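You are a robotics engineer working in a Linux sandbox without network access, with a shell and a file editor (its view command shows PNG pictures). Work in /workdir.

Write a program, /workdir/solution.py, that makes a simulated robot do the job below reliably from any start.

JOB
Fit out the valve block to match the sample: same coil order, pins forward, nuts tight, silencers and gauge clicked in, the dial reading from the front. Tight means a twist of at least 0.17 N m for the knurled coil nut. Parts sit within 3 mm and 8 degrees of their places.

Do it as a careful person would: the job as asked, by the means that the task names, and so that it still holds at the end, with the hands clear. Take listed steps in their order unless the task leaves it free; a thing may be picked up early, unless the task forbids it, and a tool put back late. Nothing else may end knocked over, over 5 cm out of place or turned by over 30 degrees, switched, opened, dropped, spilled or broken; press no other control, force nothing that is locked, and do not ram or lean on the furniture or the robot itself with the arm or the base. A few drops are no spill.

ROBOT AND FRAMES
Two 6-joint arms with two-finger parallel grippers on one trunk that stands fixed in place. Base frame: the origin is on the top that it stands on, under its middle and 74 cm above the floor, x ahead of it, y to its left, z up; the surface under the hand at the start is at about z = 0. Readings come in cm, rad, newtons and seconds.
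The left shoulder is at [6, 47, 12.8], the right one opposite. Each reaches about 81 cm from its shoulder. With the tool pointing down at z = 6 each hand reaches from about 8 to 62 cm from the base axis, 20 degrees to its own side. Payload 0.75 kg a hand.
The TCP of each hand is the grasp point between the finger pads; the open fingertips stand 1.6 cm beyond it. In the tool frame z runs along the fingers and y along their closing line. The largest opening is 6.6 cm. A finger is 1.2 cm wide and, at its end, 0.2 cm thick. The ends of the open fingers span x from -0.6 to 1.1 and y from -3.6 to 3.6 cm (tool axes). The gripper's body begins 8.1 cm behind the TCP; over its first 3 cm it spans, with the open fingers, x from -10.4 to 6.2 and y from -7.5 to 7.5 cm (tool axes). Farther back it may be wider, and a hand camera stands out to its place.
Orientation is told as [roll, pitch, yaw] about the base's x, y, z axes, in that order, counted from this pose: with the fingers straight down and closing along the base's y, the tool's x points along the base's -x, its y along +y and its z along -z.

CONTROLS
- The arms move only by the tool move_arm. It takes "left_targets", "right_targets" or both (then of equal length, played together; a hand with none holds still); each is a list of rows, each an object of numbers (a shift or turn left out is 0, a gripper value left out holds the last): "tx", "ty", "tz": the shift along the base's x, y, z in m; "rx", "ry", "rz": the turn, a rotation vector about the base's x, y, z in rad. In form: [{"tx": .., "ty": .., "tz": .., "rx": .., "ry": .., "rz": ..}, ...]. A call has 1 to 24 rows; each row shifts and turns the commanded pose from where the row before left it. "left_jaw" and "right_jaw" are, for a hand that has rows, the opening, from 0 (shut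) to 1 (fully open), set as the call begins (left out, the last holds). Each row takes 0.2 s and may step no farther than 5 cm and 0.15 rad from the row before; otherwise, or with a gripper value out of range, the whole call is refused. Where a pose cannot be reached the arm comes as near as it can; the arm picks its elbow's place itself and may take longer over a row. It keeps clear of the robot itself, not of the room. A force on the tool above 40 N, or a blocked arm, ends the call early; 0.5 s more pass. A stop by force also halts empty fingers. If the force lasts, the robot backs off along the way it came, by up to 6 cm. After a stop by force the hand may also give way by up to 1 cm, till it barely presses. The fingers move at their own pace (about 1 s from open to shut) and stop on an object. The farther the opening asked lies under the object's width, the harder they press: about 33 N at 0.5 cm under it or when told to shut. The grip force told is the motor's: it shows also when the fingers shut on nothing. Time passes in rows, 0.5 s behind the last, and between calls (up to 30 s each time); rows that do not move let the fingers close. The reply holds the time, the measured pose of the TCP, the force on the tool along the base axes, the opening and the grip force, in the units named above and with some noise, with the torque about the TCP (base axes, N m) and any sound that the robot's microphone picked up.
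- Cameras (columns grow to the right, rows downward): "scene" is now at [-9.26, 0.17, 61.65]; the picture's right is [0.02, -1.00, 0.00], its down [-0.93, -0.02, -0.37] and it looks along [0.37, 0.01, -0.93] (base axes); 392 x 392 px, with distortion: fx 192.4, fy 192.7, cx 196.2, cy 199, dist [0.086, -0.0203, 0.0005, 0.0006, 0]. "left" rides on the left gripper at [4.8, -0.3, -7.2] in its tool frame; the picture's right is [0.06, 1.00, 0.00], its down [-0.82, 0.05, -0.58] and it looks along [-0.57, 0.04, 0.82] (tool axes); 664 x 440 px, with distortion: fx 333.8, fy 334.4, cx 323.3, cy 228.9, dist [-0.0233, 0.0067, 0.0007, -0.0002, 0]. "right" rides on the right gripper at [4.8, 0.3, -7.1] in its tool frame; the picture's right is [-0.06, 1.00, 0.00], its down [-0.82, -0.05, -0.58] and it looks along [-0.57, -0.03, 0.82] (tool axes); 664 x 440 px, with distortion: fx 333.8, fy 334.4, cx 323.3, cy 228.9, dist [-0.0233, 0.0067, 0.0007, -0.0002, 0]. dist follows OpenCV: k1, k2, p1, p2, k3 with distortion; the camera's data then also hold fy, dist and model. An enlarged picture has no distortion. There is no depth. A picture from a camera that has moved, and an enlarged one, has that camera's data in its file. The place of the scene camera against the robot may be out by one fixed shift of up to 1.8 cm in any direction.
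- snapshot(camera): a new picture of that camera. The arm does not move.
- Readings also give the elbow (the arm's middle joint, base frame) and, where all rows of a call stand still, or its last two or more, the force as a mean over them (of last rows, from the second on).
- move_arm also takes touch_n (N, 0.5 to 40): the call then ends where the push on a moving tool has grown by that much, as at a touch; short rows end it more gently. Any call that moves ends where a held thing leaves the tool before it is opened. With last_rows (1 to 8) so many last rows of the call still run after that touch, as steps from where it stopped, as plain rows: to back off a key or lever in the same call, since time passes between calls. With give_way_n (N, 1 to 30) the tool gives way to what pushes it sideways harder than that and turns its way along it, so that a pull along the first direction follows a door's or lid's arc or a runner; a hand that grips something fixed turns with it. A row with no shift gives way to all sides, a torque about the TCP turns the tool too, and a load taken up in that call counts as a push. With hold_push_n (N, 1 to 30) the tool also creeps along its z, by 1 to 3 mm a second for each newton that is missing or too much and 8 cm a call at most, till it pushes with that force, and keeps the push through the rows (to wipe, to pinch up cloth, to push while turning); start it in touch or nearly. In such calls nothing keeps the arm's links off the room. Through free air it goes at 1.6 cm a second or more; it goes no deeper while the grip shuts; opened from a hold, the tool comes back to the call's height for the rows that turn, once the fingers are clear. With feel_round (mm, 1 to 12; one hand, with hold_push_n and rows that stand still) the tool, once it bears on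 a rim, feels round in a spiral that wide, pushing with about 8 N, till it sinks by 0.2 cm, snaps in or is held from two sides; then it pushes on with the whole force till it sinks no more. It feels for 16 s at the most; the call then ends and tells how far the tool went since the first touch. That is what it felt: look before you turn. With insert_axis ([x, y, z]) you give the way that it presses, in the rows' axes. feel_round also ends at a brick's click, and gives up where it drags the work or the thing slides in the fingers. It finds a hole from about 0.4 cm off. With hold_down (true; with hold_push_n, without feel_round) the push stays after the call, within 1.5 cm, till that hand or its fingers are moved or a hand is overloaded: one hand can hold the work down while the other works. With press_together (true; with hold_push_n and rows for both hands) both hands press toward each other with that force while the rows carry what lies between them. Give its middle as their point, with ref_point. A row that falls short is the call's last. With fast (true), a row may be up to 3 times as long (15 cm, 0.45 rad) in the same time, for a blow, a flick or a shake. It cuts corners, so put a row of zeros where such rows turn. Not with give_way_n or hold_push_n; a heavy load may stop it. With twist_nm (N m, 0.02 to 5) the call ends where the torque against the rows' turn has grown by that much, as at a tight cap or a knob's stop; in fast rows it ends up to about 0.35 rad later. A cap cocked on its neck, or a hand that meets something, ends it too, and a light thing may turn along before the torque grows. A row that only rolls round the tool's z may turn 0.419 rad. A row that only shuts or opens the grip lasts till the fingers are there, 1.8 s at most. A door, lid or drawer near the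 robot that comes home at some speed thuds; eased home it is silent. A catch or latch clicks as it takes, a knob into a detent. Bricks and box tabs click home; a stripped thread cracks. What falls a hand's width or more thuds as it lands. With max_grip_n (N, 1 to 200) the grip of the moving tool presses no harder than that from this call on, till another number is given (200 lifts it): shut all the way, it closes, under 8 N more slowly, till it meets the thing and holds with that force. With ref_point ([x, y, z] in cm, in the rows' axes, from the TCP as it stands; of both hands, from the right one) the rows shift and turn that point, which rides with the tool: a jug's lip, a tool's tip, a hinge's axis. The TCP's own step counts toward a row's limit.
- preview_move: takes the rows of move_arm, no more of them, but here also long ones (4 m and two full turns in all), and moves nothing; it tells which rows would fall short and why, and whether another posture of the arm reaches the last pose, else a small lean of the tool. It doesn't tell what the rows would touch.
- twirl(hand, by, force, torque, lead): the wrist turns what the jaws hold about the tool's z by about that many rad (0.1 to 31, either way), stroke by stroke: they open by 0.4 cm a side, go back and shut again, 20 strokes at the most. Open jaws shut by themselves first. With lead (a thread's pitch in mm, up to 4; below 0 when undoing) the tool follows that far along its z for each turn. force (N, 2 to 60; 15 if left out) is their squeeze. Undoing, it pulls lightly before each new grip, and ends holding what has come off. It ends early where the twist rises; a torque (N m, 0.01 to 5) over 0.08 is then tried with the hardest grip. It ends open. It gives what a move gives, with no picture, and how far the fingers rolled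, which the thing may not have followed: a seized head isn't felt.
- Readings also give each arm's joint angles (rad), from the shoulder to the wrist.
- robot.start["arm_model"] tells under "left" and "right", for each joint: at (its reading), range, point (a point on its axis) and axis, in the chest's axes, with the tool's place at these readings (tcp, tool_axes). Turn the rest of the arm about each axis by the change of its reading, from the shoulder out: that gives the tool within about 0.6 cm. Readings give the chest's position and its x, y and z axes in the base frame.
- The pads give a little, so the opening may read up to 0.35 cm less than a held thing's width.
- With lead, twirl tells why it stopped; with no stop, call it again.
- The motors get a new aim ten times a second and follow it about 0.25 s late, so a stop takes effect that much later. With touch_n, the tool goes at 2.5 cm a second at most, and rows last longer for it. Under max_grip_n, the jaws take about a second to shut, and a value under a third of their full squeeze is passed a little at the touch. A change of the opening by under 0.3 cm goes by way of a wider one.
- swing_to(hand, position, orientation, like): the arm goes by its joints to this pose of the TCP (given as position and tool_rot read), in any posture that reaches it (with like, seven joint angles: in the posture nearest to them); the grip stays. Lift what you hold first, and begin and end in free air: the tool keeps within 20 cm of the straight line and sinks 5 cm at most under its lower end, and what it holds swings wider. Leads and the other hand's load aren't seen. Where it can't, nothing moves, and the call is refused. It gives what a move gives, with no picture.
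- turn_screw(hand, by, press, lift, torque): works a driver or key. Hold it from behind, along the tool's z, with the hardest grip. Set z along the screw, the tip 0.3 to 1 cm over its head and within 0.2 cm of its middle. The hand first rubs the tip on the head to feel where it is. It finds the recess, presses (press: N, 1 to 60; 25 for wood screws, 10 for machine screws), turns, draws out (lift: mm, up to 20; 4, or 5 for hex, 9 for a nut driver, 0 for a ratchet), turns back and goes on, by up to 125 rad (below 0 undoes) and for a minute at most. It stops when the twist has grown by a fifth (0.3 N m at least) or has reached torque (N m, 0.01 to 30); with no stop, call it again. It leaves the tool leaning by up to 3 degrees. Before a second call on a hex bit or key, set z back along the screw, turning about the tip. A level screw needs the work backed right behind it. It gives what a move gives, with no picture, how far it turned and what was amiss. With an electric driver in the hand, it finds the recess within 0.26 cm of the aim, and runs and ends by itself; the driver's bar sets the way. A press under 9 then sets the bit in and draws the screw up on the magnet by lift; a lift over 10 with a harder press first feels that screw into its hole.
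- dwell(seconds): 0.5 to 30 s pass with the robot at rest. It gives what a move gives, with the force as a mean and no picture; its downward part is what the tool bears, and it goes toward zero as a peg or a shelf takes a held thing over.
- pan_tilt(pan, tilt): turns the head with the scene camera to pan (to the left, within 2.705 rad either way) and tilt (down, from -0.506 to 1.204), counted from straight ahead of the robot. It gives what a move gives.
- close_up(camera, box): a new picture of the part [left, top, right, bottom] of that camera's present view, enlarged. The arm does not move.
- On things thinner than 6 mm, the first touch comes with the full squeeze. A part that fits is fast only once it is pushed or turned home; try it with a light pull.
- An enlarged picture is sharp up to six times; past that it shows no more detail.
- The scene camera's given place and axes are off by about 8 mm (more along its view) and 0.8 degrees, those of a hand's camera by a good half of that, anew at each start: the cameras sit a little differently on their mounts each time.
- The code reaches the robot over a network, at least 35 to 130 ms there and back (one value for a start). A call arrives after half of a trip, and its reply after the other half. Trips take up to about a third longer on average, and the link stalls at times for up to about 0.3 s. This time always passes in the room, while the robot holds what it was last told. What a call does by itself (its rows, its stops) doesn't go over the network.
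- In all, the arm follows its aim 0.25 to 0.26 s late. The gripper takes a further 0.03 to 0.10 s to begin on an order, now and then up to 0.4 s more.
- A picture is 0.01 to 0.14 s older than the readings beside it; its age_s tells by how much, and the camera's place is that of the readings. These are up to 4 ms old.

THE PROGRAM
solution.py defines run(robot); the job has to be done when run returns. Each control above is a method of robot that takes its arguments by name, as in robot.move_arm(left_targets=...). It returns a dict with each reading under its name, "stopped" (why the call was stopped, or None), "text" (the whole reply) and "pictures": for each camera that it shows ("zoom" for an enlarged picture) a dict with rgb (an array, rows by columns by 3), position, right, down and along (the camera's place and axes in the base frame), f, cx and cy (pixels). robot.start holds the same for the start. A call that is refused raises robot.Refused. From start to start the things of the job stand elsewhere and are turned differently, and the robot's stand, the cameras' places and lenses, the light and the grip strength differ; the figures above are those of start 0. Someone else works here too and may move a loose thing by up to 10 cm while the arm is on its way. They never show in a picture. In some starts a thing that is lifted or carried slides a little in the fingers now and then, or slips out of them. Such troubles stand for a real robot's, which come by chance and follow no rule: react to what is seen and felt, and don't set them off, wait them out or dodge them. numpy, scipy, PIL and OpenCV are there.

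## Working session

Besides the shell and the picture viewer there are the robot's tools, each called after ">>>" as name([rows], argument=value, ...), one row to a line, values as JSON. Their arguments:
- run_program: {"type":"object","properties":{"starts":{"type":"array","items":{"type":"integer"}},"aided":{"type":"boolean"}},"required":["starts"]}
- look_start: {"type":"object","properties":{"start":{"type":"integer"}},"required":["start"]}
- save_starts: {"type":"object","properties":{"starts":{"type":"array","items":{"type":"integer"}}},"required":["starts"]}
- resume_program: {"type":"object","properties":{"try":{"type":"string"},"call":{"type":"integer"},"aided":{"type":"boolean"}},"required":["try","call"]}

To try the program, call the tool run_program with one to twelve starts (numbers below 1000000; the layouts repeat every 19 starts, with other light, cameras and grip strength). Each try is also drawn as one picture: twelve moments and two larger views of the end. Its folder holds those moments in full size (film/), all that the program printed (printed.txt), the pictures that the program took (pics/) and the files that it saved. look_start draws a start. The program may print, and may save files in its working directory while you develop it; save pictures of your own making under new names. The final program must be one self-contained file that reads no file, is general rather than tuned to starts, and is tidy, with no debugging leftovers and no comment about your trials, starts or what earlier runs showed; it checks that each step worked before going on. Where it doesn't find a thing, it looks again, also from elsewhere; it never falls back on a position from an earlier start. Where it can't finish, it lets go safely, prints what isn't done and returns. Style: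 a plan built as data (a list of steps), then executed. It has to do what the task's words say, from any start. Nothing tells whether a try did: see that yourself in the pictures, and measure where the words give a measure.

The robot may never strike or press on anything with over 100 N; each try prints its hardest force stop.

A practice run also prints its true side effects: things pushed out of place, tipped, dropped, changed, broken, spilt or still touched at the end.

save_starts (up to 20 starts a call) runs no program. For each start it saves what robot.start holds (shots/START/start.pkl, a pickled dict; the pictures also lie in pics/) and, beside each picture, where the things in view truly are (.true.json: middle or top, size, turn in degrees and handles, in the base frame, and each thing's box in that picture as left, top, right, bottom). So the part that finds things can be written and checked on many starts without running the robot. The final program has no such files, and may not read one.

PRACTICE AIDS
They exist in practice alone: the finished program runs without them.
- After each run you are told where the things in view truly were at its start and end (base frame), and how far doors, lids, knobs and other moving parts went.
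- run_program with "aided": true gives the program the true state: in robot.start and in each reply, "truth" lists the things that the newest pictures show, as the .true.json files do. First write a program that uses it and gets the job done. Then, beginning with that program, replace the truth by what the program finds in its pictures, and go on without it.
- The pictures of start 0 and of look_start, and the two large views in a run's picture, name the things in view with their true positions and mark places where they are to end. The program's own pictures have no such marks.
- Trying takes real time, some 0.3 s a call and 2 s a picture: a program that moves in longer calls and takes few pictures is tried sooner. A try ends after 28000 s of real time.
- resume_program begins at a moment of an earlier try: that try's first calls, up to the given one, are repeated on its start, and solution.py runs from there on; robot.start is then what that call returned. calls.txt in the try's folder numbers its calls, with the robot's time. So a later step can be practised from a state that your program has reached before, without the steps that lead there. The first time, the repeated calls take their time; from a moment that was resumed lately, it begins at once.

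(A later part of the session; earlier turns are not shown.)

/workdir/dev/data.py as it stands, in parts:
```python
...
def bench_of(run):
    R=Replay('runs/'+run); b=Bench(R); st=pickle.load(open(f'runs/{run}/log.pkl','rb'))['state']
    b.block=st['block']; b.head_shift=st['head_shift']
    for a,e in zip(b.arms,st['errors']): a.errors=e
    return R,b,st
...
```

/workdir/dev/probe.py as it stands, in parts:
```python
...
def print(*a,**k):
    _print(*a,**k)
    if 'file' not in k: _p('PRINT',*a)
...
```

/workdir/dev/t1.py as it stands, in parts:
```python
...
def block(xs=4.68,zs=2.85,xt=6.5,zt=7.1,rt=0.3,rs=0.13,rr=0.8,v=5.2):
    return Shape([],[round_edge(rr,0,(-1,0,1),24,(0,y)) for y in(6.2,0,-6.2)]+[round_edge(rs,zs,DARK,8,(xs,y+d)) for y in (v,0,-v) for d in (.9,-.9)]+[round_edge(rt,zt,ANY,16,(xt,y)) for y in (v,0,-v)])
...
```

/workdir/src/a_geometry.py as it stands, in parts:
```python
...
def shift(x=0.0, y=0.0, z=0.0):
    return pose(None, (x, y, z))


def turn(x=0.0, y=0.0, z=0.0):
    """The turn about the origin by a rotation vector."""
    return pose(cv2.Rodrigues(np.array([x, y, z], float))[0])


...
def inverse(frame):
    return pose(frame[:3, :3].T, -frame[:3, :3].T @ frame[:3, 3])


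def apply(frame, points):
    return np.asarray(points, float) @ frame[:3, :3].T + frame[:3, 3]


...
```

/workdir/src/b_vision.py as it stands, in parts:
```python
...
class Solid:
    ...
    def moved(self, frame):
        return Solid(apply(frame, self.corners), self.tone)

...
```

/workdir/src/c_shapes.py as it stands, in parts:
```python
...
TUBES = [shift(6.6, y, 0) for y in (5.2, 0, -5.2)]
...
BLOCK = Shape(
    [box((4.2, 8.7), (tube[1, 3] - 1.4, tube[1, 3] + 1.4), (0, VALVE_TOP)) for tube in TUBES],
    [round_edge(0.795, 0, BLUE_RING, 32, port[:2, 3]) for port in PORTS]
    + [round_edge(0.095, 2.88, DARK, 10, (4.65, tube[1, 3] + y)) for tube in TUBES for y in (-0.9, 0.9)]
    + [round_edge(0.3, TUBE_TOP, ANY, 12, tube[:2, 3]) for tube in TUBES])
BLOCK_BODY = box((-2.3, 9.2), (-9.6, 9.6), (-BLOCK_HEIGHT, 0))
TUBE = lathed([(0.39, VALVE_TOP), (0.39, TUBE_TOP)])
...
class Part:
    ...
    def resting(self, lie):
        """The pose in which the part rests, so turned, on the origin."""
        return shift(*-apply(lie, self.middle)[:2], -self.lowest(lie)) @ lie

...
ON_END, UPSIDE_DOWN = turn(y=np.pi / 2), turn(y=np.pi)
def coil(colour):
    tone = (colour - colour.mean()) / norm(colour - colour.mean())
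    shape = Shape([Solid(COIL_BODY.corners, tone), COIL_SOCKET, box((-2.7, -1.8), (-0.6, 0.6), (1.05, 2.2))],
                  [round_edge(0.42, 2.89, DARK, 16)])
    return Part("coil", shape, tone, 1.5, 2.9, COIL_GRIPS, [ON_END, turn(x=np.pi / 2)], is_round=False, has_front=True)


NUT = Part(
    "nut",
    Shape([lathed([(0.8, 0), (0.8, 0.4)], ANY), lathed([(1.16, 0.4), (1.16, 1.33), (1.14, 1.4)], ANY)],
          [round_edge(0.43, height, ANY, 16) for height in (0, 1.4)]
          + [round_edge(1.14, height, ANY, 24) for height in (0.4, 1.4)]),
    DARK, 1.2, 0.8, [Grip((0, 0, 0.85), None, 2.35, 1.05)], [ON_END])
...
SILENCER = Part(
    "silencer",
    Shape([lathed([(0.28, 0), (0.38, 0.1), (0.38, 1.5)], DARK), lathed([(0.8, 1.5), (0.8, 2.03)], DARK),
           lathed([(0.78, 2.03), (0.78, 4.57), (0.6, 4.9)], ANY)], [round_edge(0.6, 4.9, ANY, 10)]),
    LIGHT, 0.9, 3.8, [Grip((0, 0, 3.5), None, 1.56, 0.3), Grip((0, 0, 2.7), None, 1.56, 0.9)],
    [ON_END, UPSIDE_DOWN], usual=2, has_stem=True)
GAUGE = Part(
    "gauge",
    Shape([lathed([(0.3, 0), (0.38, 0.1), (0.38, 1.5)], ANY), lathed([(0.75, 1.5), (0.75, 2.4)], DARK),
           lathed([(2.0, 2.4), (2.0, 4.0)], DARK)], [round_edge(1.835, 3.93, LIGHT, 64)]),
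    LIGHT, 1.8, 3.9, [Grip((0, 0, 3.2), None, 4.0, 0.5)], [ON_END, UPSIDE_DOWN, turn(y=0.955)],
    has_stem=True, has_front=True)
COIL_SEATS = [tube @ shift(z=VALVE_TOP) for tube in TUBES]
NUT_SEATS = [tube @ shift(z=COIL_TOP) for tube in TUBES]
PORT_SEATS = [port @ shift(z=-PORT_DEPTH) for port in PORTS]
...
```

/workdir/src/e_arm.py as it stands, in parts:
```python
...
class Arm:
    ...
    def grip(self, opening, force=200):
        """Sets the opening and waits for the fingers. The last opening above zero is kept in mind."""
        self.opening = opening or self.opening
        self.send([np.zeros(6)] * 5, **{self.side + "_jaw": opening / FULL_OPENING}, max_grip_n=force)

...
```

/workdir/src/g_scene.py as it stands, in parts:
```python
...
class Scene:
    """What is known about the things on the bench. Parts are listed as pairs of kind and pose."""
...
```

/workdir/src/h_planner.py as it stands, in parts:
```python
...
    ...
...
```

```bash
Move = namedtuple("Move", "arm grip grasp goal is_last")
LEANS = [(0,), (0, 0.25, -0.25), (0.5, -0.5)]
STEEP_LEANS = [0] + [way * lean for lean in (0.25, 0.5, 0.61, 0.7, 0.785, 0.87, 0.96) for way in (1, -1)]


def opening_for(grip, frame):
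    return grip.width + (1.5 if is_upright(frame) else 0.8)


def grasps(part, frame, grips, leans):
    """Pairs of a grip and a pose of the tool, in the part's frame, that closes along a level line."""
    stands = abs(frame[2, 2]) > 0.97
    up = np.array([0, 0, np.sign(frame[2, 2])]) if stands else frame[2, :3]
    for grip, lean in itertools.product(grips, leans):
        if grip.line is None and stands:
            lines = [spin[:3, 1] for spin in SPINS]
        else:
            line = np.cross(up, (0, 0, 1)) if grip.line is None else np.array(grip.line)
            lines = [line, -line] if abs(up @ line) < 0.6 else []
        offsets = {(0.25, 0, max(grip.short, least)) for least in (0.6, 1.15, 1.4)}
        hand = hand_points(opening_for(grip, frame))
        for line, offset in itertools.product(lines, [(0, 0, grip.short)] if stands and not lean else offsets):
            side = np.cross(line, up)
            grasp = (from_axes([side, line, np.cross(side, line)], grip.middle) @ turn(y=lean) @ DOWN
                     @ inverse(shift(*offset)))
            if min(solid.distance(apply(grasp, hand)).min() for solid in part.shape.solids) > 0.1:
                yield grip, grasp


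def grasp_batches(part, frame):
    """Lists of grasps for a part at that pose, the plainest first."""
    if is_upright(frame):
        choices = [(part.grips[:1], leans) for leans in LEANS[part.has_stem:]] + [(part.grips[1:], LEANS[1])]
    else:
        choices = [(part.grips, STEEP_LEANS)]
    return (list(grasps(part, frame, *choice)) for choice in choices)


class Planner:
    """Chooses the next move for a part. It shuns grasps like those that were tried already."""

    def __init__(self, scene, part, tried):
        self.scene, self.bench, self.part, self.tried = scene, scene.bench, part, tried
        self.obstacles = scene.fixed + scene.solids(scene.fitted + scene.loose)
        self.ratings = {}

    @staticmethod
    def key(arm, tool):
        return arm.side, tuple(tool.round(2).flat)

    def rate(self, arm, tool, opening, floor=0.0):
        key = self.key(arm, tool), opening, round(floor, 1)
        if key not in self.ratings:
            points = apply(tool, hand_points(opening))
            cramp = max((0.2 - board.distance(points).min() for board in self.scene.boards), default=0)
            self.ratings[key] = strain(arm, tool, opening, self.obstacles, floor) + 8 * max(cramp, 0)
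        return self.ratings[key]

    def moves(self, frame, batch, goals):
        """The ways in which one hand can take the part to one of the goals, the easiest first."""
        floor = self.part.lowest(frame) + PORT_DEPTH * (self.part.has_stem and is_upright(frame))
        rated = []
        for arm, (grip, grasp) in itertools.product(self.bench.arms, batch):
            tool, opening = frame @ grasp, opening_for(grip, frame)
            taking = self.rate(arm, tool, opening, floor) + norm(grasp[:3, 3] - grip.middle)
            taking += 8 * abs((grasp @ arm.mount)[2, 2]) * (not is_upright(frame)) + (grip is not self.part.grips[0])
            taking += sum(3 * (tool[:3, 1] @ old[:3, 1]) ** 2 + tool[:3, 0] @ old[:3, 0]
                          for old in self.tried if apart(tool, old) < 2)
            rated += [(taking + self.rate(arm, goal @ grasp, opening), arm, grip, grasp, goal)
                      for goal in goals if taking < np.inf]
        return [entry[1:] for entry in sorted(rated, key=lambda entry: entry[0]) if entry[0] < np.inf]

    def choose(self, frame, batch, goals, is_last):
        """The easiest move that the arm can make without meeting the robot, or None."""
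        barred = set()
        for arm, grip, grasp, goal in self.moves(frame, batch, goals):
            start, end = frame @ grasp, goal @ grasp
            if len(barred) < 25 and barred.isdisjoint([self.key(arm, start), self.key(arm, end)]):
                if self.bench.can_go(arm, raised(start), start, raised(start), raised(end), end):
                    return Move(arm, grip, grasp, goal, is_last)
                barred.add(self.key(arm, end if self.bench.can_go(arm, raised(start), start) else start))
        return None

    def resting_places(self, frame, lie):
        """Lists of poses in which the part can wait, so turned: on the block, else where it is now."""
        part, others = self.part, self.scene.fitted + self.scene.loose
        if part.has_stem and is_upright(lie):
            batches = [[self.bench.block @ seat for seat in PORT_SEATS]]
        else:
            batches = [[self.bench.block @ ledge for ledge in LEDGES],
                       [shift(*apply(frame, part.middle)[:2], part.lowest(frame))]]
        for places in batches:
            rests = [place @ spin @ part.resting(lie) for place in places for spin in SPINS]
            yield [rest for rest in rests if all(part.overlap(rest, *other) == 0 for other in others)]

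    def goals(self, frame, seat):
        """Lists of poses to take the part to, the most useful first, and whether they are its seat."""
        part = self.part
        seats = [seat] if part.has_front else [seat @ spin for spin in SPINS]
        if is_upright(frame) or part is SILENCER:
            yield seats, True
        onward = [grasp for batch in itertools.islice(grasp_batches(part, seat), 2) for grasp in batch]
        for rests in self.resting_places(frame, np.eye(4)):
            useful = [rest for rest in rests[::16 if part.is_round else 1] if self.moves(rest, onward, seats)]
            yield [rest @ spin for rest in useful for spin in SPINS[:16 if part.is_round else 1]], False
        for lie in () if is_upright(frame) else (part.lies[1], pose(frame[:3, :3])):
            for rests in self.resting_places(frame, lie):
                yield rests, False

    def next_move(self, frame, seat):
        """A move to the seat, or else to a place where the part can be taken anew."""
        for goals, is_last in self.goals(frame, seat):
            for batch in grasp_batches(self.part, frame) if goals else ():
                move = self.choose(frame, batch, goals, is_last)
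                if move:
                    return move
        raise Trouble(f"neither hand can take the {self.part.name} to its place")


E
cat > src/i_job.py <<'E'
# ---------------------------------------------------------------------------- the job

Step = namedtuple("Step", "name action part seat after")
Load = namedtuple("Load", "arm part grip held origin")
NUT_OPENING, MOST_TURNS, TIGHT = 4.2, 11, 0.27
SEATED, STARTED = 0.22, 1.05
FEEL_AROUND = [(0, 0), (0, 0), (0.13, 0), (-0.13, 0), (0, 0.13), (0, -0.13),
               (0.16, 0.16), (-0.16, -0.16), (0.16, -0.16), (-0.16, 0.16)]


def is_home(frame, seat, play):
    """Whether a part stands straight at its seat, no more than the play above it."""
    return apart(frame, seat) < 0.25 and -0.25 < frame[2, 3] - seat[2, 3] < play and frame[2, 2] > 0.997


def faces_front(part, frame, seat):
    return not part.has_front or abs(wrap(heading(frame) - heading(seat))) < np.radians(5.5)


class Job:
    """Carries the parts to the block and fastens them."""

    def __init__(self, robot):
        self.bench = Bench(robot)
        self.scene = Scene(self.bench)
        self.troubles = (Trouble, robot.Refused)
        self.load = None
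        self.tried = []
        self.at_seat = False

    # ------------------------------------------------------------------------ looking

    @staticmethod
    def sight(arm, part, guess):
        """The pose of a part that should be near the guess; None if it is not."""
        score, frame = match([arm.look(apply(guess, part.shape.corners), 0.8)], part, guess, 0.8)
        return frame if score > 0.45 and norm(gap(guess, frame)[3:]) < 0.4 else None

    def sight_load(self, view):
        """Finds out how the part lies in the fingers now."""
        arm, part, grip, held, origin = self.load
        pivot = shift(*apply(held, grip.middle))

        def fit(angle, swing):
            guess = arm.tool @ pivot @ turn(y=angle) @ inverse(pivot) @ held
            return match([view], part, guess, 0.8, (0.5, 0.1, 0.5, 0.01, swing, 0.01), arm.tool, is_upright(origin))

        steady = fit(0, 0.004)
        swung = max((fit(angle, 0.16) for angle in (0, 0.2, -0.2, 0.4, -0.4)), key=lambda entry: entry[0])
        score, frame = swung if swung[0] > steady[0] + 0.1 else steady
        if score < 0.35:
            raise Trouble(f"the {part.name} is not to be seen in the fingers")
        self.load = self.load._replace(held=inverse(arm.tool) @ frame)

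    def confirm(self, arm, step, play):
        """Checks that the part sits right, from where the hand is and else from above."""
        part, seat = step.part, self.bench.block @ step.seat
        for look in (functools.partial(self.sight, arm), self.scene.inspect):
            frame = look(part, shift(z=(play - SEATED) / 2) @ seat)
            if frame is not None and is_home(frame, seat, play) and faces_front(part, frame, seat):
                return
        raise Trouble(f"the {part.name} does not sit right")

    # ------------------------------------------------------------------------ carrying

    def close_on(self, part, frame, move):
        """Brings the fingers round the part, looking on the way, and shuts them."""
        arm = move.arm
        self.tried.append(frame @ move.grasp)
        self.bench.go(arm, raised(frame @ move.grasp))
        arm.grip(opening_for(move.grip, frame))
        for back in (3.0, 1.0, 0.0):
            target = frame @ move.grasp @ shift(z=-back)
            arm.glide(target)
            if norm(gap(arm.tool, target)[:3]) > 0.8:
                raise Trouble(f"something is in the way to the {part.name}")
            frame = self.sight(arm, part, frame)
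            if frame is None:
                raise Trouble(f"the {part.name} is no longer where it was")
        arm.settle(frame @ move.grasp, within=0.07, leeway=0.15)
        arm.grip(0)
        if abs(arm.width + 0.1 - move.grip.width) > 0.3:
            raise Trouble(f"the fingers did not close on the {part.name}")
        held = inverse(arm.tool) @ frame
        self.load = Load(arm, part, move.grip, shift(y=-apply(held, move.grip.middle)[1]) @ held, frame)

    def holds(self):
        return self.load is not None and self.load.arm.width > self.load.grip.width - 0.6

    def entry(self, goal):
        """How far above the goal the held part meets its hole or its tube."""
        if self.load.part.has_stem:
            return PORT_DEPTH * is_upright(goal)
        place = inverse(self.bench.block) @ goal
        return max(TUBE_TOP - place[2, 3], 0) * any(apart(place, tube) < 1 for tube in TUBES)

    def aim(self, goal):
        """Holds the part over the goal and looks at both. Gives the goal as the hand sees it."""
        arm, part, held, entry = self.load.arm, self.load.part, self.load.held, self.entry(goal)
        arm.glide(shift(z=entry + (4.0 if part is GAUGE else 2.2)) @ goal @ inverse(held))
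        if not self.holds():
            raise Trouble(f"the {part.name} slipped out of the fingers")
        view = arm.look(np.vstack([apply(arm.tool @ held, part.shape.corners), apply(goal, circle(4, entry))]), 0.8)
        self.sight_load(view)
        hiding = self.scene.solids(self.scene.fitted + [(part, arm.tool @ self.load.held)])
        view.blinds += [(solid, 0.15) for solid in hiding]
        fit = Fit(BLOCK, [view], self.bench.block, [0.15] * 3 + [0.004] * 3, 0.25)
        return fit.pose @ inverse(self.bench.block) @ goal if fit.support > 0.7 and fit.count > 15 else goal

    def put(self, goal):
        """Lowers the part until it has entered its hole or tube. Gives the tool's pose for the goal."""
        arm, entry = self.load.arm, self.entry(goal)
        over = shift(z=entry + 2.2) @ goal @ inverse(self.load.held)
        self.bench.go(arm, shift(z=max(TRAVEL_HEIGHT - over[2, 3], 0)) @ over)
        for offset in FEEL_AROUND:
            seated = self.aim(goal) @ inverse(self.load.held)
            seated = shift(*(turn(z=heading(seated))[:2, :2] @ offset)) @ seated
            arm.glide(shift(z=entry + 0.45) @ seated, 0.6)
            if entry < 0.5:
                return seated
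            arm.settle(shift(z=entry + 0.45) @ seated, self.load.held[:3, 3])
            for depth in (0.8, 1.1):
                arm.glide(shift(z=entry - depth) @ seated, 0.3, free=False)
                if gap(seated, arm.tool)[2] < entry - min(0.45, 0.22 * entry):
                    return seated
                if arm.force[2] > 9:
                    break
        raise Trouble(f"the {self.load.part.name} does not go into its place")

    def set_down(self, goal):
        """Puts the part at the goal and lets go once it rests. A stem is left loose in its hole."""
        arm, seated = self.load.arm, self.put(goal)
        for depth in () if self.load.part.has_stem and is_upright(goal) else (0.1, 0.4):
            arm.glide(shift(z=-depth) @ seated, 0.5, free=False)
            if gap(seated, arm.tool)[2] < 0.1 or arm.force[2] > 8:
                break
        self.let_go(arm)

    def let_go(self, arm):
        self.load = None
        arm.grip(arm.opening)
        if arm.tool[2, 3] < TRAVEL_HEIGHT - 1:
            arm.withdraw(arm.tool @ shift(z=-3), 0.8)
            self.bench.rise(arm)

    def fetch(self, step, play):
        """Takes a part so that it can go to its seat, and gives that move; None if it is there already."""
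        part, seat = step.part, self.bench.block @ step.seat
        frame = self.scene.inspect(part, shift(z=0.5) @ seat) if self.at_seat else None
        if frame is not None and is_home(frame, seat, play):
            if faces_front(part, frame, seat):
                return None
            if part is GAUGE:
                return self.turn_gauge(step, frame)
        self.at_seat = False
        frame = self.scene.find(part) if frame is None else frame
        for _ in range(5):
            move = Planner(self.scene, part, self.tried).next_move(frame, seat)
            self.close_on(part, frame, move)
            move.arm.withdraw(shift(z=2.5) @ move.arm.tool, 0.6)
            if move.is_last:
                self.at_seat = True
                return move
            self.set_down(move.goal)
            frame = self.scene.inspect(part, move.goal)
            if frame is None:
                break
        raise Trouble(f"the {part.name} does not get to its place")

    def recover(self):
        """Sets down what is held, gets the hands clear and forgets where the loose parts were."""
        if self.holds():
            try:
                self.set_down(self.load.origin)
            except self.troubles as trouble:
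                print(f"While putting a part back: {trouble}")
        if self.holds():
            arm, self.load = self.load.arm, None
            with contextlib.suppress(Stopped):
                arm.glide(shift(z=2 - arm.tool[2, 3]) @ arm.tool, 0.3, free=False, touch_n=14)
        self.scene.loose = []
        for arm in self.bench.arms:
            self.let_go(arm)

    # ------------------------------------------------------------------------ the steps

    def slide_on(self, step):
        move = self.fetch(step, SEATED)
        if move:
            self.set_down(move.goal)
            self.confirm(move.arm, step, SEATED)

    def screw_on(self, step):
        move = self.fetch(step, STARTED)
        if move:
            self.put(move.goal)
            self.let_go(move.arm)
            self.confirm(move.arm, step, STARTED)
        self.confirm(self.tighten(self.bench.block @ step.seat), step, SEATED)

    @staticmethod
    def free_roll(arm):
        """The readings between which the last joint can turn where the tool is."""
        free = []
        for end in (-2.8, 2.8):
            for angle in np.linspace(end, arm.read[5], 8):
                if arm.can_follow([np.linspace(arm.read, np.r_[arm.read[:5], angle], 20)]):
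                    break
            free.append(angle)
        return free

    def tighten(self, seat):
        """Runs the nut down stroke by stroke and twists it tight. Gives the arm that did it."""
        grip = NUT.grips[0]
        axis = shift(*seat[:3, 3]) @ shift(z=grip.middle[2] + grip.short + 0.15)
        tools = [(arm, axis @ spin @ DOWN) for arm in self.bench.arms for spin in SPINS]
        for arm, tool in easiest_first(tools, NUT_OPENING, self.scene.fixed):
            if self.bench.can_go(arm, raised(tool), tool):
                break
        else:
            raise Trouble("neither hand reaches the nut")
        self.bench.go(arm, raised(tool))
        arm.grip(NUT_OPENING)
        arm.glide(tool, 0.8)
        clockwise = int(np.sign(arm.chain.axes[5] @ arm.chain.tool[:3, 2]))
        first, last = self.free_roll(arm)[::clockwise]

        def take_hold(force):
            arm.roll(first)
            arm.settle(axis @ turn(z=heading(arm.tool @ DOWN)) @ DOWN, within=0.06, leeway=0.22)
            arm.grip(0, force)
            if abs(arm.width + 0.07 - grip.width) > 0.2:
                raise Trouble("the fingers did not close on the nut")

        for _ in range(int(MOST_TURNS * 2 * np.pi / max(abs(last - first), 1.0))):
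            take_hold(15)
            try:
                arm.roll(last, 0.3, twist_nm=0.09)
                resists = arm.twist > 0.13
            except Stopped:
                resists = True
            arm.grip(NUT_OPENING)
            if resists:
                take_hold(28)
                for _ in range(8):
                    arm.roll(arm.command[5] + 0.07 * clockwise)
                    if arm.twist >= TIGHT:
                        self.let_go(arm)
                        return arm
                arm.grip(NUT_OPENING)
        raise Trouble("the nut does not get tight")

    def click_in(self, step):
        move = self.fetch(step, SEATED)
        if not move:
            return
        arm, move.arm.heard = move.arm, ""
        seated = self.put(move.goal)
        for depth in np.arange(0, 1.6, 0.25):
            if "snap" in arm.heard or arm.force[2] > 22:
                break
            arm.glide(shift(z=-depth) @ seated, 0.3, free=False)
        self.let_go(arm)
        if "snap" not in arm.heard.split("pop")[-1]:
            raise Trouble(f"the {step.part.name} has not clicked in")
        self.confirm(arm, step, SEATED)

    def turn_gauge(self, step, frame):
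        """Turns the gauge in its port until the dial reads from the front."""
        seat = self.bench.block @ step.seat
        batch = list(grasps(GAUGE, frame, GAUGE.grips, LEANS[0]))
        move = Planner(self.scene, GAUGE, []).choose(frame, batch, [seat], True)
        if not move:
            raise Trouble("neither hand can turn the gauge")
        self.close_on(GAUGE, frame, move)
        held, self.load = self.load.held, None
        move.arm.roll(move.arm.joints_for(seat @ inverse(held))[5], 0.15)
        self.let_go(move.arm)
        self.confirm(move.arm, step, SEATED)

    def perform(self, step):
        """Tries a step until it has worked, a few times at most."""
        self.tried, self.at_seat = [], False
        for attempt in range(6):
            try:
                if attempt:
                    self.recover()
                step.action(self, step)
                self.scene.fitted.append((step.part, self.bench.block @ step.seat))
                return True
            except self.troubles as trouble:
                print(f"{step.name}: {trouble}")
        self.stand_down()
        return False

    def stand_down(self):
        """Lets go of everything and parks the hands."""
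        try:
            self.recover()
            for arm in self.bench.arms:
                self.bench.park(arm)
        except self.troubles as trouble:
            print(f"While getting the hands clear: {trouble}")


def make_plan(coils):
    sides = ("left", "middle", "right")
    plan = [Step(f"{side} coil on", Job.slide_on, part, seat, None)
            for side, part, seat in zip(sides, coils, COIL_SEATS)]
    plan += [Step(f"{side} nut tight", Job.screw_on, NUT, seat, f"{side} coil on")
             for side, seat in zip(sides, NUT_SEATS)]
    return plan + [Step("left silencer in", Job.click_in, SILENCER, PORT_SEATS[0], None),
                   Step("right silencer in", Job.click_in, SILENCER, PORT_SEATS[2], None),
                   Step("gauge in", Job.click_in, GAUGE, PORT_SEATS[1], None)]


def run(robot):
    job = Job(robot)
    undone = []
    try:
        plan = make_plan(job.scene.explore())
    except job.troubles as trouble:
        plan, undone = [], [f"the whole job, as {trouble}"]
    for step in plan:
        if step.after in undone or not job.perform(step):
            undone.append(step.name)
    job.stand_down()
    print("Not done: " + ", ".join(undone) if undone else "Done.")
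E
sed -i 's/^import functools/import contextlib\nimport functools/' src/a_geometry.py
python - <<'E'
p='/workdir/dev/probe.py'; s=open(p).read()
a=s.index("for _n in ('inspect'"); b=s.index('_aim=Job.aim')
s=s[:a]+'''for _n in ('sight','free_roll'): _wrap(Job,_n)
_wrap(Scene,'inspect'); _wrap(Planner,'next_move')
_wrap(Job,'perform',True); _wrap(Job,'recover',True)
_match=match; _M=[]
def match(*a,**k):
    r=_match(*a,**k); _M.append(r); return r
_id=identify
def identify(v,p,g,t):
    r=_id(v,p,g,t); _p('    identify',p.name,len(v),t,'%.2f'%r[0],_short(r[1]),'up',_short(r[1][2,:3])); return r
_si=Job.sight
def _sight(arm,part,guess):
    _M.clear(); r=_si(arm,part,guess); _p('      score %.2f'%_M[0][0]); return r
Job.sight=staticmethod(_sight)
_sl=Job.sight_load
def _sight_load(s,view):
    old=s.load.held; _M.clear()
    try: _sl(s,view)
    finally: _p('    load',s.load.part.name,'like %.2f swung %.2f'%(_M[0][0],max(m[0] for m in _M[1:])),'held',_short(DOWN@s.load.held),'change',_short(gap(old,s.load.held)*_D))
Job.sight_load=_sight_load
'''+s[b:]
s=s.replace("_survey=Job.survey\ndef _sv(s,v):\n    _survey(s,v)","_survey=Scene.survey\ndef _sv(s,v,m=None):\n    _survey(s,v,m)").replace("Job.survey=_sv","Scene.survey=_sv").replace("_prep=Job.prepare","_prep=Scene.explore").replace("Job.prepare=_pr","Scene.explore=_pr")
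s=s.replace("tones=[c.tone for c in r]);","tones=[c.tone for c in r],sample=[x.corners for x in s.sample],boards=[x.corners for x in s.boards]); _p('boards',[_short(np.r_[x.corners.min(0)[:2],x.corners.max(0)[:2]]) for x in s.boards]);")
s=s.replace("if isinstance(x,(View,Job,Bench))","if isinstance(x,(View,Job,Bench,Scene))").replace("    if isinstance(x,Step): return x.name\n","    if isinstance(x,Step): return x.name\n    if isinstance(x,Grip): return 'w%.2f'%x.width\n")
open(p,'w').write(s)
E
./build.sh; sed -i 's/J=Job.__new__(Job); J.kinds/J=Scene.__new__(Scene); J.tubes=[]; J.kinds/; s/J.landmarks=/J.sample=/; s/round(time.time()-t0))/round(time.time()-t0),[(b.corners.min(0)[:2].round(),b.corners.max(0)[:2].round()) for v in V for b in find_boards(v)],sample[:2,3].round())/' dev/t12.py; cd dev; cat tiles.py | head -30; cd ..; (python dev/t12.py 0 1 2 3 4 5 6 7 8 > v/a.txt 2>&1 & python dev/t12.py 9 10 11 12 13 14 15 16 17 18 > v/b.txt 2>&1; wait); cat v/a.txt v/b.txt
```

```text
1739 solution.py
import sys,pickle,time,json; sys.path.insert(0,'dev')
from lib import *; from mont import mont
def layouts(only=None):
    for f in sorted(glob.glob('runs/00[78]_start*'),key=lambda f:int(f.split('start')[1])):
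        n=int(f.split('start')[1])
        if only and n not in only: continue
        T=pickle.load(open(f+'/tiles.pkl','rb')); V=[View(p) for p in T['tiles']]
        truth=json.load(open(f'shots/{n}/pics/000_scene.true.json'))['things']
        yield n,V,truth
0 nut(7,25) coi(12,30) coi(18,21) nut(10,21) gau(23,-31) nut(11,17) coi(15,25) sil(26,-20) sil(24,-25) sil(47,-29 L) 16 [(array([ 18., -35.]), array([ 29., -17.]))] [41. 25.]
1 coi(26,24) nut(17,31) nut(20,22) coi(23,34) nut(18,27) coi(23,28) gau(12,-30) sil(16,-20) sil(18,-16) sil(46,-25 L) 14 [(array([  8., -29.]), array([ 20., -14.])), (array([ 11., -20.]), array([ 18., -12.])), (array([ 15., -28.]), array([ 22., -12.]))] [42. 29.]
2 coi(22,29) coi(24,19) nut(16,22) gau(18,-34) nut(15,27) nut(18,17) coi(23,24) sil(18,-11) sil(50,-26 L) sil(15,-14 L) 15 [(array([ 15., -21.]), array([ 20., -14.])), (array([-19., -37.]), array([-15., -30.])), (array([ 11., -20.]), array([18., -3.])), (array([ 15., -21.]), array([ 25., -12.])), (array([ 17., -17.]), array([25., -3.]))] [47. 27.]
3 coi(8,24) nut(2,27) coi(11,28) nut(8,36) nut(5,30) coi(13,33) sil(7,-16) gau(7,-22) sil(7,-12) sil(40,-17 L) 14 [(array([  2., -26.]), array([ 10., -13.])), (array([  2., -19.]), array([10., -9.])), (array([56., 33.]), array([59., 57.]))] [35. 36.]
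4 coi(21,12) coi(25,23) nut(19,26) nut(16,21) nut(14,16) coi(22,18) gau(37,-26) sil(34,-15) sil(35,-20) sil(55,-26 L) sil(30,-22 L) 14 [(array([-18., -37.]), array([-13., -30.])), (array([ 29., -31.]), array([ 41., -13.])), (array([ 29., -18.]), array([ 38., -12.]))] [49. 28.]
5 gau(22,-32) nut(16,30) nut(15,35) nut(18,24) coi(21,38) coi(24,26) coi(23,31) sil(41,-15) sil(41,-11) sil(53,-23 L) 13 [(array([ 36., -26.]), array([ 45., -13.])), (array([ 36., -18.]), array([44., -8.]))] [47. 31.]
6 coi(21,19) coi(19,30) nut(13,31) nut(13,25) nut(13,20) coi(19,25) gau(14,-28) sil(13,-22) sil(13,-17) sil(43,-25 L) sil(9,-22 L) 14 [(array([  9., -32.]), array([ 17., -15.])), (array([-20., -36.]), array([-17., -20.])), (array([  8., -20.]), array([ 16., -15.])), (array([ 15., -31.]), array([ 17., -15.])), (array([58., 22.]), array([62., 45.]))] [40. 28.]
7 coi(4,30) coi(9,21) gau(25,-26) coi(7,26) nut(5,16) nut(-3,28) nut(1,22) sil(11,-10) sil(26,-21) sil(36,-26 L) 14 [(array([ 20., -31.]), array([ 30., -13.])), (array([ 22., -17.]), array([ 30., -13.])), (array([52., 21.]), array([56., 45.]))] [33. 27.]
8 coi(7,28) coi(12,18) nut(2,25) nut(4,21) nut(6,16) gau(23,-29) coi(10,23) sil(12,-13) sil(13,-18) sil(44,-25 L) sil(8,-18 L) 14 [(array([  8., -28.]), array([ 17., -14.])), (array([  7., -20.]), array([ 16., -10.])), (array([60., 25.]), array([62., 49.]))] [37. 29.]
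9 coi(28,41) coi(25,27) nut(18,30) nut(19,35) nut(21,41) coi(26,33) gau(6,-22) sil(7,-16) sil(8,-11) 16 [(array([  1., -26.]), array([ 11., -13.])), (array([  2., -19.]), array([12., -8.])), (array([59., 31.]), array([62., 55.]))] [37. 34.]
10 gau(14,-28) coi(9,33) coi(12,23) nut(1,31) nut(4,26) nut(6,21) coi(9,28) sil(21,-19) sil(24,-15) 16 [(array([ 13., -29.]), array([ 20., -15.])), (array([ 15., -29.]), array([ 28., -12.])), (array([ 18., -17.]), array([ 28., -11.])), (array([58., 28.]), array([62., 52.]))] [38. 33.]
12 coi(6,30) coi(9,20) nut(1,23) sil(14,-10 L) nut(2,18) coi(7,25) nut(-0,30) gau(16,-27) sil(16,-20) sil(38,-25 L) 12 [(array([ 11., -31.]), array([ 19., -14.])), (array([ 11., -20.]), array([ 18., -13.])), (array([ 15., -30.]), array([ 19., -13.])), (array([54., 23.]), array([58., 47.]))] [33. 28.]
13 coi(27,17) nut(18,24) coi(24,26) nut(19,19) nut(21,15) gau(11,-27) coi(25,22) sil(26,-18) sil(6,-17) 12 [(array([ -1., -28.]), array([ 14., -13.])), (array([ -1., -20.]), array([ 12., -10.])), (array([56., 15.]), array([60., 36.]))] [36. 20.]
16 coi(9,-29) nut(15,-28) coi(6,-19) nut(14,-18) nut(15,-21) coi(8,-24) gau(10,26) sil(28,21) sil(29,17) sil(17,3) sil(17,10) sil(17,-3) 13 [(array([ 57., -38.]), array([ 62., -27.])), (array([ 52., -59.]), array([ 62., -46.])), (array([25., 13.]), array([33., 17.])), (array([54., 26.]), array([62., 44.])), (array([22., 13.]), array([33., 32.]))] [ -4. -23.]
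17 coi(15,11) coi(20,21) nut(13,23) nut(12,18) nut(10,12) coi(18,16) sil(16,-18) sil(37,-18) gau(34,-23) coi(33,-26) 13 [(array([-20., -44.]), array([-15., -22.])), (array([ 28., -28.]), array([ 43., -13.])), (array([ 32., -18.]), array([ 43., -10.]))] [43. 24.]
```

```bash
cd /workdir && cat > dev/t28.py <<'E'
# planner sequences for tumbled parts, without previews
import sys,pickle,time; sys.path.insert(0,'dev')
from data import *
run=sys.argv[1]; R,b,st=bench_of(run); b.can_go=lambda arm,*tools: all(map(arm.reaches,tools))
sc=Scene(b); sc.fixed+=[TUBE.moved(b.block@t) for t in TUBES]+[s.moved(b.block) for s in [BLOCK_BODY,*BLOCK.solids]]
C=coil(np.array([200,80,40.])); rng=np.random.default_rng(1); D=np.array([1,1,1,57.3,57.3,57.3])
tilt=lambda f:np.degrees(np.arccos(np.clip(f[2,2],-1,1)))
cases=[(C,np.eye(4)),(C,ON_END),(C,turn(x=np.pi/2)),(C,UPSIDE_DOWN),(C,turn(y=2.7)),(NUT,np.eye(4)),(NUT,ON_END),(NUT,UPSIDE_DOWN),(SILENCER,ON_END),(SILENCER,turn(y=2.07)),(SILENCER,UPSIDE_DOWN),(GAUGE,np.eye(4)),(GAUGE,ON_END),(GAUGE,UPSIDE_DOWN),(GAUGE,turn(y=.955))]
for part,lie in cases:
    sc.fitted=[(C,b.block@s) for s in COIL_SEATS[:1 if part is C else 3]]
    if part.has_stem: sc.fitted+=[(NUT,b.block@s) for s in NUT_SEATS]+[(SILENCER,b.block@s) for s in PORT_SEATS[:1 if part is SILENCER else 3:2]]
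    seat=b.block@(COIL_SEATS[2] if part is C else NUT_SEATS[2] if part is NUT else PORT_SEATS[2] if part is SILENCER else PORT_SEATS[1])
    f=shift(rng.uniform(10,30),(-1 if part.has_stem else 1)*rng.uniform(17,27),0)@turn(z=rng.uniform(-3,3))@part.resting(lie); out=[]; t0=time.time(); f0=f
    for k in range(5):
        try: m=Planner(sc,part,[]).next_move(f,seat)
        except Trouble as t: out.append('FAIL'); break
        out.append('%s w%.1f s%.2f take%.0f put%.0f ->tilt%.0f @%s'%(m.arm.side[0],m.grip.width,apply(inverse(m.grasp),m.grip.middle)[2],180-tilt(f@m.grasp),180-tilt(m.goal@m.grasp),tilt(m.goal),apply(inverse(b.block)@m.goal,part.middle)[:2].round())); f=m.goal
        if m.is_last: break
    print(part.name,'tilt %.0f'%tilt(f0),f0[:2,3].round(),'%.0fs'%(time.time()-t0),' | '.join(out),flush=True)
E
python dev/t28.py 018_start13 > v/a.txt 2>&1 & python dev/t28.py 016_start16 > v/b.txt 2>&1; wait; cat v/a.txt; echo; cat v/b.txt
```

```text
coil tilt 0 [20. 27.] 8s l w2.2 s0.45 take0 put0 ->tilt0 @[0. 3.] | r w2.2 s0.45 take0 put0 ->tilt0 @[ 7. -5.]
coil tilt 90 [27. 21.] 13s l w2.2 s1.15 take35 put55 ->tilt0 @[ 0. -3.] | r w2.2 s0.45 take0 put0 ->tilt0 @[ 7. -5.]
coil tilt 90 [26. 23.] 64s l w3.0 s1.40 take35 put55 ->tilt90 @[ 0. -3.] | r w3.0 s1.15 take0 put0 ->tilt90 @[ 0. -3.] | r w2.2 s1.15 take35 put55 ->tilt0 @[ 0. -3.] | r w2.2 s0.45 take0 put0 ->tilt0 @[ 7. -5.]
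coil tilt 180 [11. 25.] 21s l w2.2 s1.40 take45 put45 ->tilt90 @[0. 3.] | r w2.2 s1.40 take35 put55 ->tilt0 @[ 0. -3.] | r w2.2 s0.45 take0 put0 ->tilt0 @[ 7. -5.]
coil tilt 155 [16. 26.] 25s r w2.2 s1.40 take55 put10 ->tilt90 @[ 0. -3.] | r w2.2 s1.40 take35 put55 ->tilt0 @[ 0. -3.] | r w2.2 s0.45 take0 put0 ->tilt0 @[ 7. -5.]
nut tilt 0 [19. 18.] 8s r w2.4 s1.05 take29 put29 ->tilt0 @[ 7. -5.]
nut tilt 90 [14. 19.] 10s l w2.4 s1.40 take35 put55 ->tilt0 @[ 0. -3.] | r w2.4 s1.05 take0 put0 ->tilt0 @[ 7. -5.]
nut tilt 180 [16. 22.] 38s l w2.4 s1.40 take14 put14 ->tilt180 @[0. 3.] | l w2.4 s1.40 take14 put14 ->tilt180 @[0. 3.] | l w2.4 s1.40 take14 put14 ->tilt180 @[0. 3.] | l w2.4 s1.40 take14 put14 ->tilt180 @[0. 3.] | l w2.4 s1.40 take14 put14 ->tilt180 @[0. 3.]
silencer tilt 90 [ 26. -25.] 3s r w1.6 s1.15 take35 put55 ->tilt0 @[ 0. -6.]
silencer tilt 119 [ 18. -20.] 8s FAIL
silencer tilt 180 [ 20. -18.] 84s r w1.6 s1.40 take55 put55 ->tilt180 @[ 0. -3.] | r w1.6 s1.15 take35 put55 ->tilt90 @[ 0. -3.] | r w1.6 s1.40 take0 put0 ->tilt90 @[ 0. -3.] | r w1.6 s1.40 take0 put0 ->tilt90 @[ 0. -3.] | r w1.6 s1.40 take0 put0 ->tilt90 @[ 0. -3.]
gauge tilt 0 [ 26. -23.] 3s r w4.0 s0.50 take0 put0 ->tilt0 @[0. 0.]
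gauge tilt 90 [  8. -22.] 7s r w4.0 s1.15 take35 put55 ->tilt0 @[0. 0.] | r w4.0 s0.50 take0 put0 ->tilt0 @[0. 0.]
gauge tilt 180 [ 11. -23.] 40s r w4.0 s1.40 take45 put45 ->tilt90 @[0. 3.] | r w4.0 s1.40 take35 put35 ->tilt90 @[ 0. -3.] | r w4.0 s1.40 take35 put35 ->tilt90 @[ 0. -3.] | r w4.0 s1.40 take35 put35 ->tilt90 @[ 0. -3.] | r w4.0 s1.40 take35 put35 ->tilt90 @[ 0. -3.]
gauge tilt 55 [ 23. -22.] 5s r w4.0 s1.40 take0 put55 ->tilt0 @[0. 0.] | r w4.0 s0.50 take0 put0 ->tilt0 @[0. 0.]

coil tilt 0 [20. 27.] 0s l w2.2 s0.45 take0 put0 ->tilt0 @[ 7. -5.]
coil tilt 90 [27. 21.] 9s l w2.2 s1.15 take35 put55 ->tilt0 @[0. 3.] | l w2.2 s0.45 take0 put0 ->tilt0 @[ 7. -5.]
coil tilt 90 [26. 23.] 17s l w3.0 s1.40 take45 put45 ->tilt90 @[ 0. -3.] | r w2.2 s1.40 take35 put55 ->tilt0 @[ 0. -3.] | l w2.2 s0.45 take0 put0 ->tilt0 @[ 7. -5.]
coil tilt 180 [11. 25.] 21s l w2.2 s1.40 take45 put45 ->tilt90 @[ 0. -3.] | l w2.2 s1.40 take45 put45 ->tilt0 @[ 0. -3.] | l w2.2 s0.45 take0 put0 ->tilt0 @[ 7. -5.]
coil tilt 155 [16. 26.] 18s l w2.2 s1.40 take35 put30 ->tilt90 @[ 0. -3.] | r w2.2 s1.40 take35 put55 ->tilt0 @[ 0. -3.] | l w2.2 s0.45 take0 put0 ->tilt0 @[ 7. -5.]
nut tilt 0 [19. 18.] 1s l w2.4 s1.05 take0 put0 ->tilt0 @[ 7. -5.]
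nut tilt 90 [14. 19.] 11s l w2.4 s1.40 take35 put55 ->tilt0 @[0. 3.] | l w2.4 s1.05 take0 put0 ->tilt0 @[ 7. -5.]
nut tilt 180 [16. 22.] 41s l w2.4 s1.40 take14 put14 ->tilt180 @[ 0. -3.] | l w2.4 s1.40 take14 put14 ->tilt180 @[ 0. -3.] | l w2.4 s1.40 take14 put14 ->tilt180 @[ 0. -3.] | l w2.4 s1.40 take14 put14 ->tilt180 @[ 0. -3.] | l w2.4 s1.40 take14 put14 ->tilt180 @[ 0. -3.]
silencer tilt 90 [ 26. -25.] 4s r w1.6 s1.15 take35 put55 ->tilt0 @[ 0. -6.]
silencer tilt 119 [ 18. -20.] 23s r w1.6 s1.40 take0 put29 ->tilt90 @[ 0. -3.] | l w1.6 s1.15 take45 put45 ->tilt0 @[ 0. -6.]
silencer tilt 180 [ 20. -18.] 35s r w1.6 s1.40 take45 put45 ->tilt90 @[ 0. -3.] | l w1.6 s1.15 take45 put45 ->tilt0 @[ 0. -6.]
gauge tilt 0 [ 26. -23.] 3s r w4.0 s0.50 take0 put0 ->tilt0 @[0. 0.]
gauge tilt 90 [  8. -22.] 7s r w4.0 s1.15 take35 put55 ->tilt0 @[0. 0.] | l w4.0 s0.50 take0 put0 ->tilt0 @[0. 0.]
gauge tilt 180 [ 11. -23.] 39s l w4.0 s1.40 take45 put45 ->tilt90 @[0. 3.] | l w4.0 s1.40 take35 put35 ->tilt90 @[0. 3.] | l w4.0 s1.40 take35 put35 ->tilt90 @[0. 3.] | l w4.0 s1.40 take35 put35 ->tilt90 @[0. 3.] | l w4.0 s1.40 take35 put35 ->tilt90 @[0. 3.]
gauge tilt 55 [ 23. -22.] 12s r w4.0 s1.15 take0 put55 ->tilt0 @[0. 0.] | l w4.0 s0.50 take0 put0 ->tilt0 @[0. 0.]
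```

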